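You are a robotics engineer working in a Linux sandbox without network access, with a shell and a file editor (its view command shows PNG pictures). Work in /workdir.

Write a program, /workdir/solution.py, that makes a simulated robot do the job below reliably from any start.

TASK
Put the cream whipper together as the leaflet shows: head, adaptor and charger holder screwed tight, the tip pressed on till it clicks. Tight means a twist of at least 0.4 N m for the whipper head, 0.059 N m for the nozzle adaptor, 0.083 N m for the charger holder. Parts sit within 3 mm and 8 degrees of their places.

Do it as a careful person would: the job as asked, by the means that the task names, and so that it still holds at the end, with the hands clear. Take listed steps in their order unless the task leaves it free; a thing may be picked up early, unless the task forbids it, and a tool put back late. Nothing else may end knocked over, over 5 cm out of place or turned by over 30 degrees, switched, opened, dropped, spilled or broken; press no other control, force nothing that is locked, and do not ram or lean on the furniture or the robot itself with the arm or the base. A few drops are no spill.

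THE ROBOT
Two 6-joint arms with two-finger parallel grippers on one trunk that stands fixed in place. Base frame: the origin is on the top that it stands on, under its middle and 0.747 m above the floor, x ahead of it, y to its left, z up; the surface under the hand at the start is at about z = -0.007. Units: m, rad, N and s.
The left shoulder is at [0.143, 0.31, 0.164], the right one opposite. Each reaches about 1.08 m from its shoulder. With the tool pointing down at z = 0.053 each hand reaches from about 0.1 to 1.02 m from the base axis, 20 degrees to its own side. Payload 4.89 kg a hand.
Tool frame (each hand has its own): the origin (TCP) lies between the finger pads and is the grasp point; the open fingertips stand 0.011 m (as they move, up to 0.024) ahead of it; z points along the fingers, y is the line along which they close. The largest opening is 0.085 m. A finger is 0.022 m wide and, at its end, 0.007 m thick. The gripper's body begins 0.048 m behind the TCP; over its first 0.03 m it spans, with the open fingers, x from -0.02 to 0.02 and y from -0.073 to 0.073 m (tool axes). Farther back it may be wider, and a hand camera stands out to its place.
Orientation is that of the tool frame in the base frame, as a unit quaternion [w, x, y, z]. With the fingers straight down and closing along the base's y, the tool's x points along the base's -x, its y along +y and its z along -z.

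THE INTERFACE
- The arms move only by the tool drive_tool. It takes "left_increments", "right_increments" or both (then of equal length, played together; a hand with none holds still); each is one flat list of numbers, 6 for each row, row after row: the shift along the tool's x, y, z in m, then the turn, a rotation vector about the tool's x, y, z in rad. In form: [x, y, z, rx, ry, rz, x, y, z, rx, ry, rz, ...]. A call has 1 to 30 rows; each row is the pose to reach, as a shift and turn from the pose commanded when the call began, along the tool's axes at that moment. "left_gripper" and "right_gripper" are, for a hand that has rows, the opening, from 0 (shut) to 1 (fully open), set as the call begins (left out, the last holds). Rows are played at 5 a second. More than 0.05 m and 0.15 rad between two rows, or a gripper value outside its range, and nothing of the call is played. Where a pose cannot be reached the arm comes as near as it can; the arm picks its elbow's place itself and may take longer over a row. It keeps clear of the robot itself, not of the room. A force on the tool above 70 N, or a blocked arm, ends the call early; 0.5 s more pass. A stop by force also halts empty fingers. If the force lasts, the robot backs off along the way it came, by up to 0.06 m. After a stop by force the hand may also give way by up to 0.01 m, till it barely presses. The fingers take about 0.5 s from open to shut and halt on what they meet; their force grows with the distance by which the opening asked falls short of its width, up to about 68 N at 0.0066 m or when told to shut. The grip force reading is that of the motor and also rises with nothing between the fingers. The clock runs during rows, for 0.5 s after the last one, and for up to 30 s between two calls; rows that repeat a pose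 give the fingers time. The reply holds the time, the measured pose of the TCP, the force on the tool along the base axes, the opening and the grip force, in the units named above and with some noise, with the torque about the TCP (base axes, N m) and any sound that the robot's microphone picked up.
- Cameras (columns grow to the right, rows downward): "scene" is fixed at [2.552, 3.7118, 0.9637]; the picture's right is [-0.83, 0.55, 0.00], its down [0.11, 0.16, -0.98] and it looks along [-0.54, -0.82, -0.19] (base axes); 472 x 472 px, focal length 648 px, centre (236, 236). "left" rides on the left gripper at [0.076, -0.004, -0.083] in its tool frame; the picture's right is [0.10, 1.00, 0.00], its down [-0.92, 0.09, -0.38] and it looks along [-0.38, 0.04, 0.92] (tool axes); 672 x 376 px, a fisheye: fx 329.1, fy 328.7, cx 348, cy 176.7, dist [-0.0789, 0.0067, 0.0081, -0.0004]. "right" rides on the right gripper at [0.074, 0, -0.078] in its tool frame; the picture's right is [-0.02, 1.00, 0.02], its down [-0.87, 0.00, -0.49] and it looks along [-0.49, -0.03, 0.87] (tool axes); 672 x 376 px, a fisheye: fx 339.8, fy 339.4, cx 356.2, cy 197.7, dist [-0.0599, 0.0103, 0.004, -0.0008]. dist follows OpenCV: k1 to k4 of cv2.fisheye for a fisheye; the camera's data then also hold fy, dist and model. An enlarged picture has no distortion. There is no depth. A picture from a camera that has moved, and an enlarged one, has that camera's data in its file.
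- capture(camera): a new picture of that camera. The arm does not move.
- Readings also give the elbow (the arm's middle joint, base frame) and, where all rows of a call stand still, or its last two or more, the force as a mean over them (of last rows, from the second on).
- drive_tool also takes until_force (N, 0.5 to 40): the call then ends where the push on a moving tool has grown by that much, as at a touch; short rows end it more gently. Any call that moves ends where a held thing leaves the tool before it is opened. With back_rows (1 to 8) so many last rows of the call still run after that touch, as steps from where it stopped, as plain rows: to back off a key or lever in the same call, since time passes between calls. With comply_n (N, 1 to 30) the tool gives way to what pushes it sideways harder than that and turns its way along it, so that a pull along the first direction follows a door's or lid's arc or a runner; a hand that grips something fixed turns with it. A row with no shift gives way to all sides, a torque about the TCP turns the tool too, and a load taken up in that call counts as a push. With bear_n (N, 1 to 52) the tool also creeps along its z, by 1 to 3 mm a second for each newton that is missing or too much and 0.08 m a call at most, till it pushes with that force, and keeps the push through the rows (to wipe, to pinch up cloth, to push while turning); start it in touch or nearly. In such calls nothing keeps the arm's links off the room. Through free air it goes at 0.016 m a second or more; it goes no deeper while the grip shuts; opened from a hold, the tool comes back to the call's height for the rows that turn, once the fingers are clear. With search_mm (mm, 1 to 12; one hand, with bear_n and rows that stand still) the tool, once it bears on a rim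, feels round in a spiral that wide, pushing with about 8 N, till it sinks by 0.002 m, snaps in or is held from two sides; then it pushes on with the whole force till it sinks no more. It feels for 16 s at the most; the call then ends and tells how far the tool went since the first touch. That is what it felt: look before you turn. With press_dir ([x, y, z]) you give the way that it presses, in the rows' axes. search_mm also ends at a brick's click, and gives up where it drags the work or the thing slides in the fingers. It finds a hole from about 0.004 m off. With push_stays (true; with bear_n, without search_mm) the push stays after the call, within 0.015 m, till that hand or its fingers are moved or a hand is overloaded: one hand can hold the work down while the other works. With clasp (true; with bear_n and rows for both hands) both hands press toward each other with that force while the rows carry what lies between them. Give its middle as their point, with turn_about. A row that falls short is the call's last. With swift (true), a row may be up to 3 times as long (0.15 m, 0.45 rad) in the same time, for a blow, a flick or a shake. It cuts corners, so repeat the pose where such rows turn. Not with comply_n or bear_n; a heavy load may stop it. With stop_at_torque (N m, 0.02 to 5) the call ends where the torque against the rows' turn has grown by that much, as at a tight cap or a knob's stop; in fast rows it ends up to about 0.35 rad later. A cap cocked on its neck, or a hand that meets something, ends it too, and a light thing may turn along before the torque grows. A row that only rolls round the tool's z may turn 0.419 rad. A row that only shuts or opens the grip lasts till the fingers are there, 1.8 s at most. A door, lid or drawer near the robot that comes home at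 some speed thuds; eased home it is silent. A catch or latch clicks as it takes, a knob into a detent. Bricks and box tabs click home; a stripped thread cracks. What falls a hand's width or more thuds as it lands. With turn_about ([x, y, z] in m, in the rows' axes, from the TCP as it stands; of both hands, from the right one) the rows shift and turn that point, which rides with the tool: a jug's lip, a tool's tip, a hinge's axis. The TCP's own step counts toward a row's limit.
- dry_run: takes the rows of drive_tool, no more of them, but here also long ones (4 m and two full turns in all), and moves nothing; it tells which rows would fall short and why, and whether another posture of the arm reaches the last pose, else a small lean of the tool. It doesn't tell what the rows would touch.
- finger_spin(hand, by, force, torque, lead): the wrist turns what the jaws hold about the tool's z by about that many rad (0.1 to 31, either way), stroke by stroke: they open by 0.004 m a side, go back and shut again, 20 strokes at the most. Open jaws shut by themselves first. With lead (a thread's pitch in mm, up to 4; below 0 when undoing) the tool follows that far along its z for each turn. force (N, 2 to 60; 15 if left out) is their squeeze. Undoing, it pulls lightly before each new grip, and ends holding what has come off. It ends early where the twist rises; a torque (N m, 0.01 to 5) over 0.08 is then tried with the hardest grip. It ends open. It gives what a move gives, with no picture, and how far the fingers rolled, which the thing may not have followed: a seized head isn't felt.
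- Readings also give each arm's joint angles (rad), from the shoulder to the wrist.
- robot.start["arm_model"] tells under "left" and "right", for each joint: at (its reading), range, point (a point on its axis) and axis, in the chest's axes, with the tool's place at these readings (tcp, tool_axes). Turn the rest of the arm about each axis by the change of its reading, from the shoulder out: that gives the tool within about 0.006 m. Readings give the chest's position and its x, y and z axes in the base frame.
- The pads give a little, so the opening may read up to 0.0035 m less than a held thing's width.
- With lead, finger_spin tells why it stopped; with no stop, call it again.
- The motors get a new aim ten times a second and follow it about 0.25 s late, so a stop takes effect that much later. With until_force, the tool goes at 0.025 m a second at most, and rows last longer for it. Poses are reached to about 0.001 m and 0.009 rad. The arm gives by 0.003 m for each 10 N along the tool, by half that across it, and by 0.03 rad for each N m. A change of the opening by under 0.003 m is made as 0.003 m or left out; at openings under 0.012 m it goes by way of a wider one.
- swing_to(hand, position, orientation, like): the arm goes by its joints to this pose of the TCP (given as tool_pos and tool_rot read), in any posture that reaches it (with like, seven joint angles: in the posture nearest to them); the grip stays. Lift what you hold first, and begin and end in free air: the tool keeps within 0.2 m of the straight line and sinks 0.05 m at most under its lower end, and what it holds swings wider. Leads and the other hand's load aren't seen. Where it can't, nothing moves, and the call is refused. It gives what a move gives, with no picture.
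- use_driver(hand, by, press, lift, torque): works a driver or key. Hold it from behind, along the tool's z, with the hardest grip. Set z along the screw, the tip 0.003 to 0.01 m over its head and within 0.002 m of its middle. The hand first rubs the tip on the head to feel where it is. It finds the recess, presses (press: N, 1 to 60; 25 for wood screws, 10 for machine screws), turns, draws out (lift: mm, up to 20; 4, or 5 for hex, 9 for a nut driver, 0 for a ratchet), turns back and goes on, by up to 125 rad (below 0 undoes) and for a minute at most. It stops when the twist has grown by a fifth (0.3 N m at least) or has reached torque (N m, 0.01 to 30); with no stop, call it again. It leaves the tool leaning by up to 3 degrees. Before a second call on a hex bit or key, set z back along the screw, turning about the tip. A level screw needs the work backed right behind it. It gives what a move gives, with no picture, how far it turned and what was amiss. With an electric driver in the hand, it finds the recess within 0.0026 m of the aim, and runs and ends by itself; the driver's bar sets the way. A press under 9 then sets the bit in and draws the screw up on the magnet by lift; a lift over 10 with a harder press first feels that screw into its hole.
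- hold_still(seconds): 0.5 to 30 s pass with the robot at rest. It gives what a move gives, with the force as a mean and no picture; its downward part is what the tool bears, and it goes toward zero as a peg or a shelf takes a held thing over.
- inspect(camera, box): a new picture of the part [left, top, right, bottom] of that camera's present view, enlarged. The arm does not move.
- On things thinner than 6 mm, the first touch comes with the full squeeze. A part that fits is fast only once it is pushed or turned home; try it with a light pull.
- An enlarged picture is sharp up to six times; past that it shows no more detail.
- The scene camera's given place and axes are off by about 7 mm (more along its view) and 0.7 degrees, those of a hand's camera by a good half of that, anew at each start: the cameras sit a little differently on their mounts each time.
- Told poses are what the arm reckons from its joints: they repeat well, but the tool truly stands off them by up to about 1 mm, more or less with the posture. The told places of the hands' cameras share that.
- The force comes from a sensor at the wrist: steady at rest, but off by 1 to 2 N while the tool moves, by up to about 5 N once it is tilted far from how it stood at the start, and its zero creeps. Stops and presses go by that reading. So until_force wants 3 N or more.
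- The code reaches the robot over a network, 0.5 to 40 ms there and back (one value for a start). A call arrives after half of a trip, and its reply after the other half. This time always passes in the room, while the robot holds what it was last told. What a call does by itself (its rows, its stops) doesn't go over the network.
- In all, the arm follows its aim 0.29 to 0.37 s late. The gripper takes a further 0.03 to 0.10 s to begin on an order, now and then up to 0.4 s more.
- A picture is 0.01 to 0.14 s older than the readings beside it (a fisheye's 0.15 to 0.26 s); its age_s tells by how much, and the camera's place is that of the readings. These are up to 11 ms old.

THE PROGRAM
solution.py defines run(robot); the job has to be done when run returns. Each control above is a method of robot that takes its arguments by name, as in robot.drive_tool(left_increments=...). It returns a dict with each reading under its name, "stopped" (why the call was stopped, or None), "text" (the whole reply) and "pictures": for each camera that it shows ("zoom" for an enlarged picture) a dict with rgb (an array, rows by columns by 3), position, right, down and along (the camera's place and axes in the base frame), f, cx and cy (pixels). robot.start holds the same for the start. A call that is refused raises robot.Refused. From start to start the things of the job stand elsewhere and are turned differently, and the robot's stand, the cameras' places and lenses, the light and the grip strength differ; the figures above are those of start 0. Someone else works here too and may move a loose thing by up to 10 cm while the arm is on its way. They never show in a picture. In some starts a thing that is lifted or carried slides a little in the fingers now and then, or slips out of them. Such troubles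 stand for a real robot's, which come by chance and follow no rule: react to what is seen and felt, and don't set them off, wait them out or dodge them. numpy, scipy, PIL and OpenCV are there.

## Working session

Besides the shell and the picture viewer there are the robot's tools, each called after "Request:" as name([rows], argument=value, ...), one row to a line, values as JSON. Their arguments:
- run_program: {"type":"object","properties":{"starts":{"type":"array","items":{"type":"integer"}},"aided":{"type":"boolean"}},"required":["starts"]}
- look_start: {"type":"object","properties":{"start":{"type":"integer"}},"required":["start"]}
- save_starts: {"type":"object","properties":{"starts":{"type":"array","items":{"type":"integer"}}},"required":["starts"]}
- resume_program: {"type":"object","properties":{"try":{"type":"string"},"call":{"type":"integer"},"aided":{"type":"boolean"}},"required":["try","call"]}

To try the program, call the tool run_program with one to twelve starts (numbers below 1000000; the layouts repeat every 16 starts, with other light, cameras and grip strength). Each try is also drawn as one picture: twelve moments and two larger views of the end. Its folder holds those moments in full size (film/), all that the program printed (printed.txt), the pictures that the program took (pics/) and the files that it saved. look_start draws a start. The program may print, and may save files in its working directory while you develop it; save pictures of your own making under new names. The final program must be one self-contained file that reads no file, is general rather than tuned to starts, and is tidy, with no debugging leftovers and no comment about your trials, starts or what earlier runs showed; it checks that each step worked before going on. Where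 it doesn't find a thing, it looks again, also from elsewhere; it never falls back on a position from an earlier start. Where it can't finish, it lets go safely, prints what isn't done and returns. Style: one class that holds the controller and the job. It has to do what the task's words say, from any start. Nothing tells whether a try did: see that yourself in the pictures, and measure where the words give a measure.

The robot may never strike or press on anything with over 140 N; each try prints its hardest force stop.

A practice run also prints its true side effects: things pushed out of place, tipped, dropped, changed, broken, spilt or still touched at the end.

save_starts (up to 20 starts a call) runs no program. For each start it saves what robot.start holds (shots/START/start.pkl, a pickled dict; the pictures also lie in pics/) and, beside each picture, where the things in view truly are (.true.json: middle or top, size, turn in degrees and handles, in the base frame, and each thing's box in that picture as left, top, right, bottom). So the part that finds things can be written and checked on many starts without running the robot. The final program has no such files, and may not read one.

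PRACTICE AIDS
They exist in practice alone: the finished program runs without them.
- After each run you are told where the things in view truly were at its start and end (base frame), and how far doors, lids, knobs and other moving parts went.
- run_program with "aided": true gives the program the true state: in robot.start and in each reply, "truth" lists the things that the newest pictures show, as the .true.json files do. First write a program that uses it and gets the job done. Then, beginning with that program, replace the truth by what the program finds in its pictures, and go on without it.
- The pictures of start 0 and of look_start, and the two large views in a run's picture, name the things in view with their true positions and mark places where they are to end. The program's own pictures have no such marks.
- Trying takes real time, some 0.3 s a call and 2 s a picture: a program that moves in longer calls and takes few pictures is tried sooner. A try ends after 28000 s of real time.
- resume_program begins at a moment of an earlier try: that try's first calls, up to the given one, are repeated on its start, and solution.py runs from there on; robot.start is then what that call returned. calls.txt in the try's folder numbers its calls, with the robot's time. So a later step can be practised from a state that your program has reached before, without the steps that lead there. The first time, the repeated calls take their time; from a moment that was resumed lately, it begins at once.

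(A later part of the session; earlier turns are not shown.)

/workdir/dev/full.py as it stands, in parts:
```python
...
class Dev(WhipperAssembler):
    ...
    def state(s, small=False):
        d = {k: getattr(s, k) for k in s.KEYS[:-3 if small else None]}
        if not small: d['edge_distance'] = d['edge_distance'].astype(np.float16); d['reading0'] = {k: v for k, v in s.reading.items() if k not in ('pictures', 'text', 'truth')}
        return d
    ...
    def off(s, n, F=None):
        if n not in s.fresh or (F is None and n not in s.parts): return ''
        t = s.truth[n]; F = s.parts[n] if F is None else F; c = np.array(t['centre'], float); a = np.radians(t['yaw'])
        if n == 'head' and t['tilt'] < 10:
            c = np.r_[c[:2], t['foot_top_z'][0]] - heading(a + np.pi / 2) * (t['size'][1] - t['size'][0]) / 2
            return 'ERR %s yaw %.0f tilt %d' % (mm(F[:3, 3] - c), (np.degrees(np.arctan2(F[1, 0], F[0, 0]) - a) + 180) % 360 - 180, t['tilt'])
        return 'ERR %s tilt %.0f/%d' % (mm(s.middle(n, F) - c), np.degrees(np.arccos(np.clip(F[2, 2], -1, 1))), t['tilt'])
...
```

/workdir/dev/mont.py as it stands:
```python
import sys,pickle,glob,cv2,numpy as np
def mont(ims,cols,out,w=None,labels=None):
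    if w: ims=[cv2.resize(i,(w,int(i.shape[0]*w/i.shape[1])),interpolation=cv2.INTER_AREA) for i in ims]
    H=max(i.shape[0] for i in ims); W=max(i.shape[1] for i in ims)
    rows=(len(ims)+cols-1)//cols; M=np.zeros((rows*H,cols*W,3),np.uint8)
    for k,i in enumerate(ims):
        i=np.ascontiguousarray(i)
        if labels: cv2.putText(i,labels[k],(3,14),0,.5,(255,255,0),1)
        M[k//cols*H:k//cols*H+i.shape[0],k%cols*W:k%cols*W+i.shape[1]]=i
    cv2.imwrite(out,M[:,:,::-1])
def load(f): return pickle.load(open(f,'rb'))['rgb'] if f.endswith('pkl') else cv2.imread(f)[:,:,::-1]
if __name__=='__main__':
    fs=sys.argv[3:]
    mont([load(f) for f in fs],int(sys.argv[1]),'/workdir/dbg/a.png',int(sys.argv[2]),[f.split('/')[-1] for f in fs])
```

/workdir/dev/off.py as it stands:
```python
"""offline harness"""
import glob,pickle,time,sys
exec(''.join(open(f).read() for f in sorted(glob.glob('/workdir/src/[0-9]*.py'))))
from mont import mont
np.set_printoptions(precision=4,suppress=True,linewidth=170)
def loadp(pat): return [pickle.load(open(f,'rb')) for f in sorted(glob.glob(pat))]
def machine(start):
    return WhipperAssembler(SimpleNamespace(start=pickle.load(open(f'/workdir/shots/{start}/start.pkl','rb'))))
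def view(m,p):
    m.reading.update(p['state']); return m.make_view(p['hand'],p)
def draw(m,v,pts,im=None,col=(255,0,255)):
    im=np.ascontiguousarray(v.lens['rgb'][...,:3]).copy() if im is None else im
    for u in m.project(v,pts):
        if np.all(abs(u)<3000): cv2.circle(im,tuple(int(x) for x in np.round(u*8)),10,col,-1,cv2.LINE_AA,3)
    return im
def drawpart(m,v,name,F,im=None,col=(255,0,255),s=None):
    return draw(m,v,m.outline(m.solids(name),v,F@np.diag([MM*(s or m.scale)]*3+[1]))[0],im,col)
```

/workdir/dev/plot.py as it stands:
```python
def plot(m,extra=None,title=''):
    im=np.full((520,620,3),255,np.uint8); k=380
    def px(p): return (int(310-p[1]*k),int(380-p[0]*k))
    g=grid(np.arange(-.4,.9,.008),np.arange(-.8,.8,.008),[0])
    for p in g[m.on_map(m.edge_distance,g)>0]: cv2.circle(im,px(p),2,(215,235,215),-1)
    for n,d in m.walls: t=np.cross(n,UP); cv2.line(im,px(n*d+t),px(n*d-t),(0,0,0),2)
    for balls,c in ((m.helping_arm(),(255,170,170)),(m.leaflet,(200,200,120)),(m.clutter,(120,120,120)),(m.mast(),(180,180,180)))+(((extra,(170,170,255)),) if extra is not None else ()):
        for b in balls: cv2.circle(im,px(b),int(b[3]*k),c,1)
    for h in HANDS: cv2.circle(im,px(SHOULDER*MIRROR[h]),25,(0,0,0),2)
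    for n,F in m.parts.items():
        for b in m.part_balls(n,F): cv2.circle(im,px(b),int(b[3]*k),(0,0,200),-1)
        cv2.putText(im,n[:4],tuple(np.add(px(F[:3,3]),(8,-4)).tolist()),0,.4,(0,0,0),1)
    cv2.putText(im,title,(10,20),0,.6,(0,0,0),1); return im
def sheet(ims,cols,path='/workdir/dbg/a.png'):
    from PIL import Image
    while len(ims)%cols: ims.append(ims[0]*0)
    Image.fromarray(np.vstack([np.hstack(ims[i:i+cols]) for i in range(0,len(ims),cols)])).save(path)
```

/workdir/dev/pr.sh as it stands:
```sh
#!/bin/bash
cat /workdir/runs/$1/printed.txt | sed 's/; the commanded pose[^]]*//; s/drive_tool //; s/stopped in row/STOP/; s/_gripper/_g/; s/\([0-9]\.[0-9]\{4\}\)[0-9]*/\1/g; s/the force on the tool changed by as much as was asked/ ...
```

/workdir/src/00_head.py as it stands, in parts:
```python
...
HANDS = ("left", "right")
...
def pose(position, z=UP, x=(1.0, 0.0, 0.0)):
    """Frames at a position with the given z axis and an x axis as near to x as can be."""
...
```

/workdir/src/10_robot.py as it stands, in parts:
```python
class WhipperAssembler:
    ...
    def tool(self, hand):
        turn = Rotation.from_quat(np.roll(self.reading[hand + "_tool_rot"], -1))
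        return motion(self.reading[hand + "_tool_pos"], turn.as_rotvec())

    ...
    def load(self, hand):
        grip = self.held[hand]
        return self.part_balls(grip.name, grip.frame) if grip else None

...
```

```bash
cd /workdir; dev/pr.sh 041_start14 330 | grep -v "_g': 0.0} \[\]\|until_force': 6} \[\]" | head -24
```

```text
#45    . L {'until_force': 4} ['STOP 13: force'] (275.1 69.2 15.5) F [-0.3,0.0,0.2] M [0.02,-0.06,0.01] w 0.0
#46 table (-9.1) ([-0.008,0.128],'scale 1.115')
#53 examine gasket (291.6 -237.3 -9.1) True [0.2,0.2,0.21,0.19,0.72] ERR (-0.3 -0.3 -0.4) tilt 0/0 scale 1.117
#60 examine piston (305.7 -292.6 -9.1) True [0.33,0.18,0.1,0.09,0.38] ERR (0.1 0.3 -1.0) tilt 0/0 
#68 examine adaptor (137.0 -209.7 -9.1) True [0.32,0.32,0.27,0.32,0.33] ERR (-0.2 -0.1 -0.5) tilt 90/90 
#75 examine charger (366.0 -364.7 -9.1) True [0.29,0.1,0.07,0.05,0.35] ERR (-0.3 0.4 -1.1) tilt 0/0 
#82 examine bottle (215.4 -381.9 -9.1) True [0.57,0.36,0.36,0.32,0.67] ERR (-0.7 -0.1 -1.0) tilt 0/0 
#89 examine holder (109.8 -100.4 -9.1) True [0.28,0.22,0.28,0.22,0.33] ERR (0.4 0.5 -0.3) tilt 90/90 
#96 examine tip (50.2 -286.2 -9.1) True [0.42,0.42,0.42,0.19,0.45] ERR (-0.2 -0.2 -0.2) tilt 90/89 
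#103 examine head (208.2 -8.3 -9.1) True [0.33,0.15,0.13,0.13,0.38] ERR (0.1 0.5 -1.1) yaw -1 tilt 0 
#103 ===== survey True sim 179s real 173s
#103 SITE True left ('(275.0 70.0 -9.1)','(215.3 -394.1 -9.1)',array([ 1.07, 0.41, 2.63, 1.48,-2.22,-0.  ])) 6s
#103 RELOCATE bottle
#103 TAKE right bottle lean 30 to axis 30
#107 sight right bottle [0.75] (0.4 0.1 0.0) ERR (-0.3 -0.0 -1.0) tilt 0/0
#114 grip bottle [0.74,0.74] (-0.3 0.3 -0.7) 0.5deg ERR (0.5 -0.0 -0.7) tilt 0/0
#118 grip bottle [0.73,0.73] (0.2 0.2 0.1) 0.1deg ERR (-0.3 0.4 -0.6) tilt 0/0
#120    . R {'until_force': 4} ['STOP 7: force'] (276.9 73.5 92.9) F [2.9,1.7,-3.2] M [-0.29,0.36,-0.12] w 0.062
#129 examine bottle (274.3 68.9 -9.1) True [0.67,0.15,0.15,0.14,0.68] ERR (-0.2 -0.4 -1.0) tilt 0/0 
#135    . L {} ['left hand out of reach,approached as far as the arm can: row 6 (row 6: the arm would meet the other arm; short by 0.018 m and 0.087 rad)'] (76.9 -142.0 585.0) F [-2.4,-1.6,0.4] M [-0.18,0.21,0.5] w 0.0852
#135 !! SETBACK RuntimeError('the left arm did not get through') follow<travel<go<steady<bring<add<persist
#138    . L {} ['left hand out of reach,approached as far as the arm can: row 1 (row 1: the arm would meet the other arm; short by 0.034 m and 0.105 rad)'] (76.9 -142.0 585.1) F [-2.7,-1.6,0.5] M [-0.16,0.23,0.53] w 0.0852
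#138 !! SETBACK RuntimeError('the left arm did not get through') follow<travel<go<steady<bring<add<persist
#141    . L {} ['left hand out of reach,approached as far as the arm can: row 1 (row 1: the arm would meet the other arm; short by 0.034 m and 0.105 rad)'] (76.9 -142.0 585.1) F [-2.5,-1.5,0.6] M [-0.15,0.21,0.51] w 0.0852
```

```bash
cd /workdir/dev && cat >> off.py <<'EOF'
def loadj(pat):
    P=loadp(pat if pat.startswith('/') else '/workdir/runs/'+pat)
    for p in P:
        if p['rgb'].ndim<3: p['rgb']=cv2.imdecode(p['rgb'],1)
    return P
def revive(run,p):
    """the machine as it was when picture p was taken"""
    import re
    m=machine(0); fs=sorted(glob.glob(f'/workdir/runs/{run}/state*.pkl'),key=lambda f:int(re.findall(r'state(\d+)',f)[0]))
    if fs: d=pickle.load(open(fs[0],'rb')); d['edge_distance']=d['edge_distance'].astype(float); m.__dict__.update(d)
    m.__dict__.update(p['me']); m.reading.update(p['state'])
    for h in HANDS:
        for f in sorted(glob.glob(f'/workdir/runs/{run}/p*calibrate*.pkl')):
            c=pickle.load(open(f,'rb'))
            if c['hand']==h and 'dist' in c:
                r=dict(m.reading); m.reading.update(c['state']); m.told_mount[h]=np.linalg.inv(m.tool(h))@pose(c['position'],c['along'],c['right']); m.lens[h]={k:c[k] for k in ('f','fy','cx','cy','dist')}; m.reading=r; break
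    return m
EOF
cat > show.py <<'EOF'
exec(open('/workdir/dev/off.py').read()); exec(open('/workdir/dev/plot.py').read())
cols,w=int(sys.argv[1]),int(sys.argv[2]); ims=[]
for pat in sys.argv[3:]:
    for p in loadj(pat):
        im=np.zeros((672,672,3),np.uint8); r=p['rgb'][:672,:672,:3]; im[:r.shape[0],:r.shape[1]]=r
        im=cv2.resize(im,(w,w),interpolation=cv2.INTER_AREA); cv2.putText(im,str(p.get('calls','')),(4,16),0,.55,(255,255,0),2); ims.append(im)
sheet(ims,cols)
EOF
python3 show.py 3 520 '041_start1/p*_x_head.pkl' '041_start1/p*_x_charger.pkl' '041_start1/p*_x_tip.pkl' '041_start1/p057*_measure_head.pkl' '041_start1/p0373*_measure_head.pkl'
```

```text
(no output)
```

View /workdir/dbg/a.png

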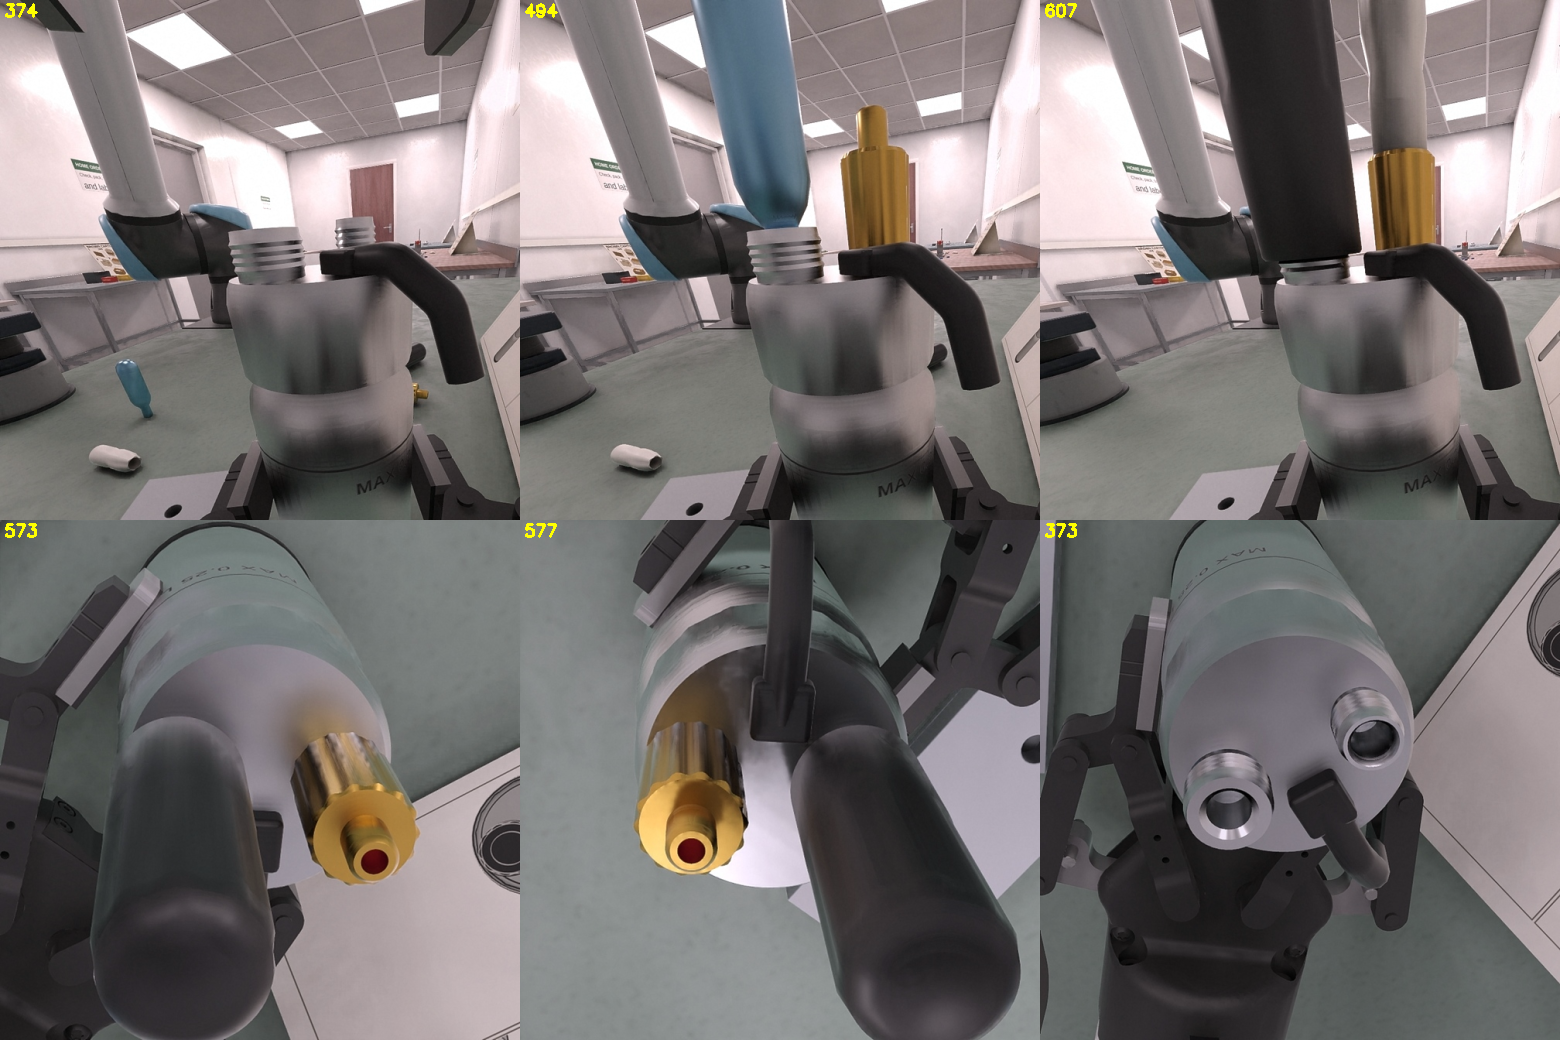

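```bash
cd /workdir/dev
python3 - <<'EOF'
exec(open('off.py').read()); exec(open('plot.py').read())
ims=[]
for n in ('head','charger','tip'):
    p=loadj(f'041_start1/p*_x_{n}.pkl')[0]; ims.append(cv2.resize(np.clip((p['rgb'][250:400,280:490]/255.)**.6*255,0,255).astype(np.uint8),None,fx=2.6,fy=2.6,interpolation=cv2.INTER_CUBIC))
sheet(ims,3)
EOF
ls ../runs/00[1-5]*/pics | head -60; ls ../dbg
```

```text
../runs/002_start2/pics:
000_left.json
000_left.png
000_right.json
000_right.png
000_scene.json
000_scene.png
001_zoom.json
001_zoom.png
002_zoom.json
002_zoom.png
003_zoom.json
003_zoom.png
004_zoom.json
004_zoom.png
005_zoom.json
005_zoom.png
006_zoom.json
006_zoom.png
007_zoom.json
007_zoom.png

../runs/004_start1/pics:
000_left.json
000_left.png
000_right.json
000_right.png
000_scene.json
000_scene.png
006_zoom.json
006_zoom.png
009_zoom.json
009_zoom.png
015_zoom.json
015_zoom.png
018_zoom.json
018_zoom.png
024_zoom.json
024_zoom.png
027_zoom.json
027_zoom.png
033_zoom.json
033_zoom.png
037_zoom.json
037_zoom.png
043_zoom.json
043_zoom.png
046_zoom.json
046_zoom.png
052_zoom.json
052_zoom.png
055_zoom.json
055_zoom.png
061_zoom.json
061_zoom.png
065_zoom.json
065_zoom.png
070_zoom.json
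070_zoom.png
074_zoom.json
a.png
b.png
starts0.png
starts1.png
starts2.png
starts3.png
truth.py
```

View /workdir/dbg/a.png

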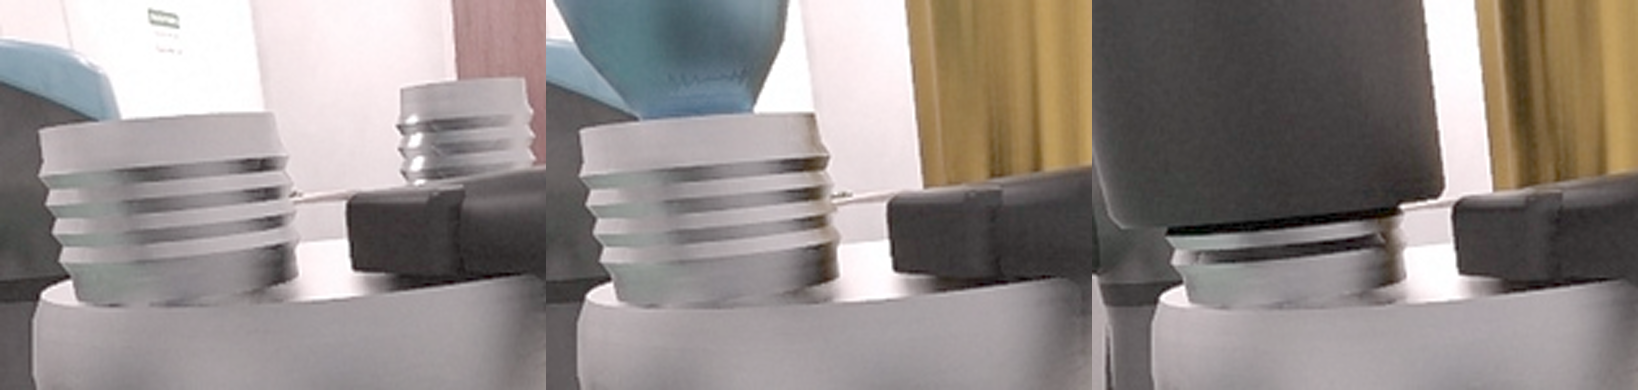

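```bash
cd /workdir/dev && python3 mont.py 4 400 ../runs/002_start2/pics/00[1-7]_zoom.png; ls ../runs/ | head -40 | tr '\n' ' '; ls ../runs/03[0-9]_start18/*.pkl | sed 's/.*runs.//' | tr '\n' ' ' | cut -c1-3000
```

```text
002_start2 004_start1 005_start0 005_start1 006_start0 006_start10 006_start11 006_start12 006_start13 006_start14 006_start2 006_start3 006_start5 006_start6 007_start2 008_start2 009_start2 010_start2 011_start2 012_start2 013_start2 014_start2 015_start2 016_start2 017_start2 018_start1 018_start15 018_start17 018_start18 018_start2 018_start20 018_start31 018_start4 019_start18 020_start18 021_start18 022_start18 023_start18 024_start18 025_start18 031_start18/p000_leaf.pkl 031_start18/p001_leaf.pkl 031_start18/p002_leaf.pkl 031_start18/p003_leaf.pkl 031_start18/p004_leaf.pkl 032_start18/p000_h.pkl 032_start18/p001_w60.pkl 033_start18/p000_holder.pkl 033_start18/p001_holder_held.pkl 033_start18/p002_holder_held.pkl 033_start18/p003_w.pkl 033_start18/p004_a0.pkl 033_start18/p005_a1.pkl 033_start18/p006_a2.pkl 033_start18/p007_a3.pkl 033_start18/p008_s.pkl 035_start18/p000_start.pkl 035_start18/p001_off.pkl 035_start18/p002_down.pkl 035_start18/p003_A.pkl 035_start18/p004_drop.pkl 035_start18/p005_B.pkl 035_start18/p006_C.pkl 035_start18/p007_C.pkl 035_start18/p008_C.pkl 035_start18/p009_C.pkl 
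```

View /workdir/dbg/a.png

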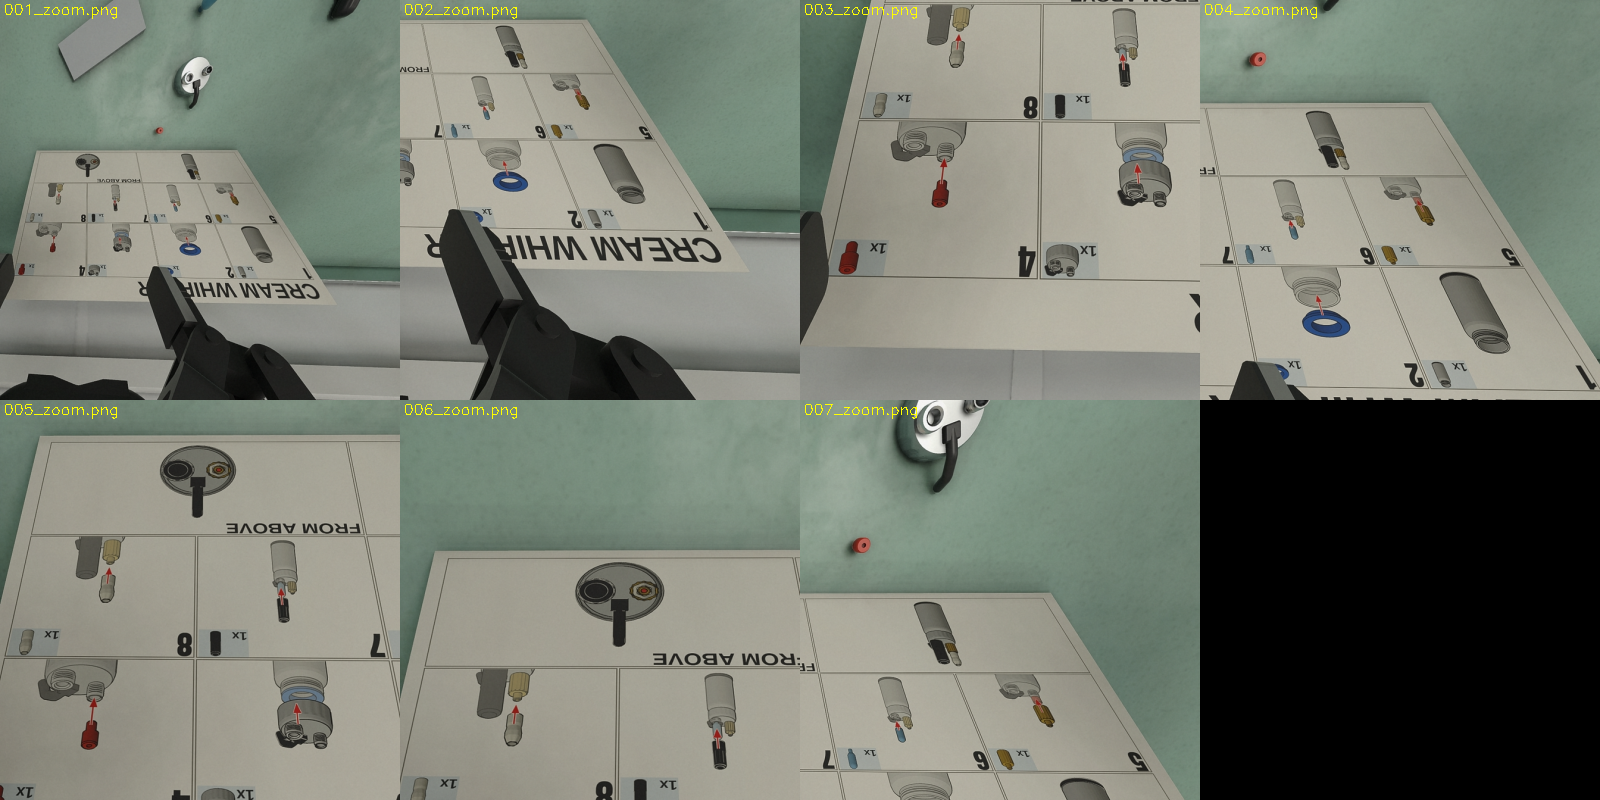

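```bash
cd /workdir && wc -l src/*.py dev/*.py
```

```text
   139 src/00_head.py
   380 src/10_robot.py
   272 src/20_vision.py
   318 src/30_find.py
   208 src/40_handle.py
   281 src/45_act.py
   136 src/50_job.py
    76 dev/base.py
    44 dev/cal0.py
    12 dev/cmpz.py
    33 dev/col.py
    38 dev/devmix.py
    29 dev/e1.py
    24 dev/e10.py
    31 dev/e11.py
     9 dev/e12.py
    20 dev/e13.py
    24 dev/e14.py
    27 dev/e15.py
    15 dev/e16.py
     5 dev/e17.py
     5 dev/e18.py
    20 dev/e19.py
    41 dev/e2.py
     7 dev/e20.py
    11 dev/e21.py
    40 dev/e3.py
    40 dev/e4.py
    20 dev/e5.py
    44 dev/e6.py
    36 dev/e7.py
    28 dev/e8.py
     9 dev/e9.py
     8 dev/ed.py
   116 dev/exp.py
    18 dev/fing.py
    91 dev/full.py
    14 dev/mont.py
    24 dev/mos.py
    34 dev/off.py
    17 dev/plot.py
    30 dev/rect.py
    22 dev/rect2.py
     7 dev/show.py
    12 dev/sv.py
    13 dev/t1.py
    21 dev/t10.py
    18 dev/t11.py
    35 dev/t2.py
    25 dev/t3.py
    12 dev/t4.py
    10 dev/t5.py
    10 dev/t6.py
    10 dev/t7.py
    17 dev/t8.py
     6 dev/t9.py
    13 dev/top.py
  3005 total
```

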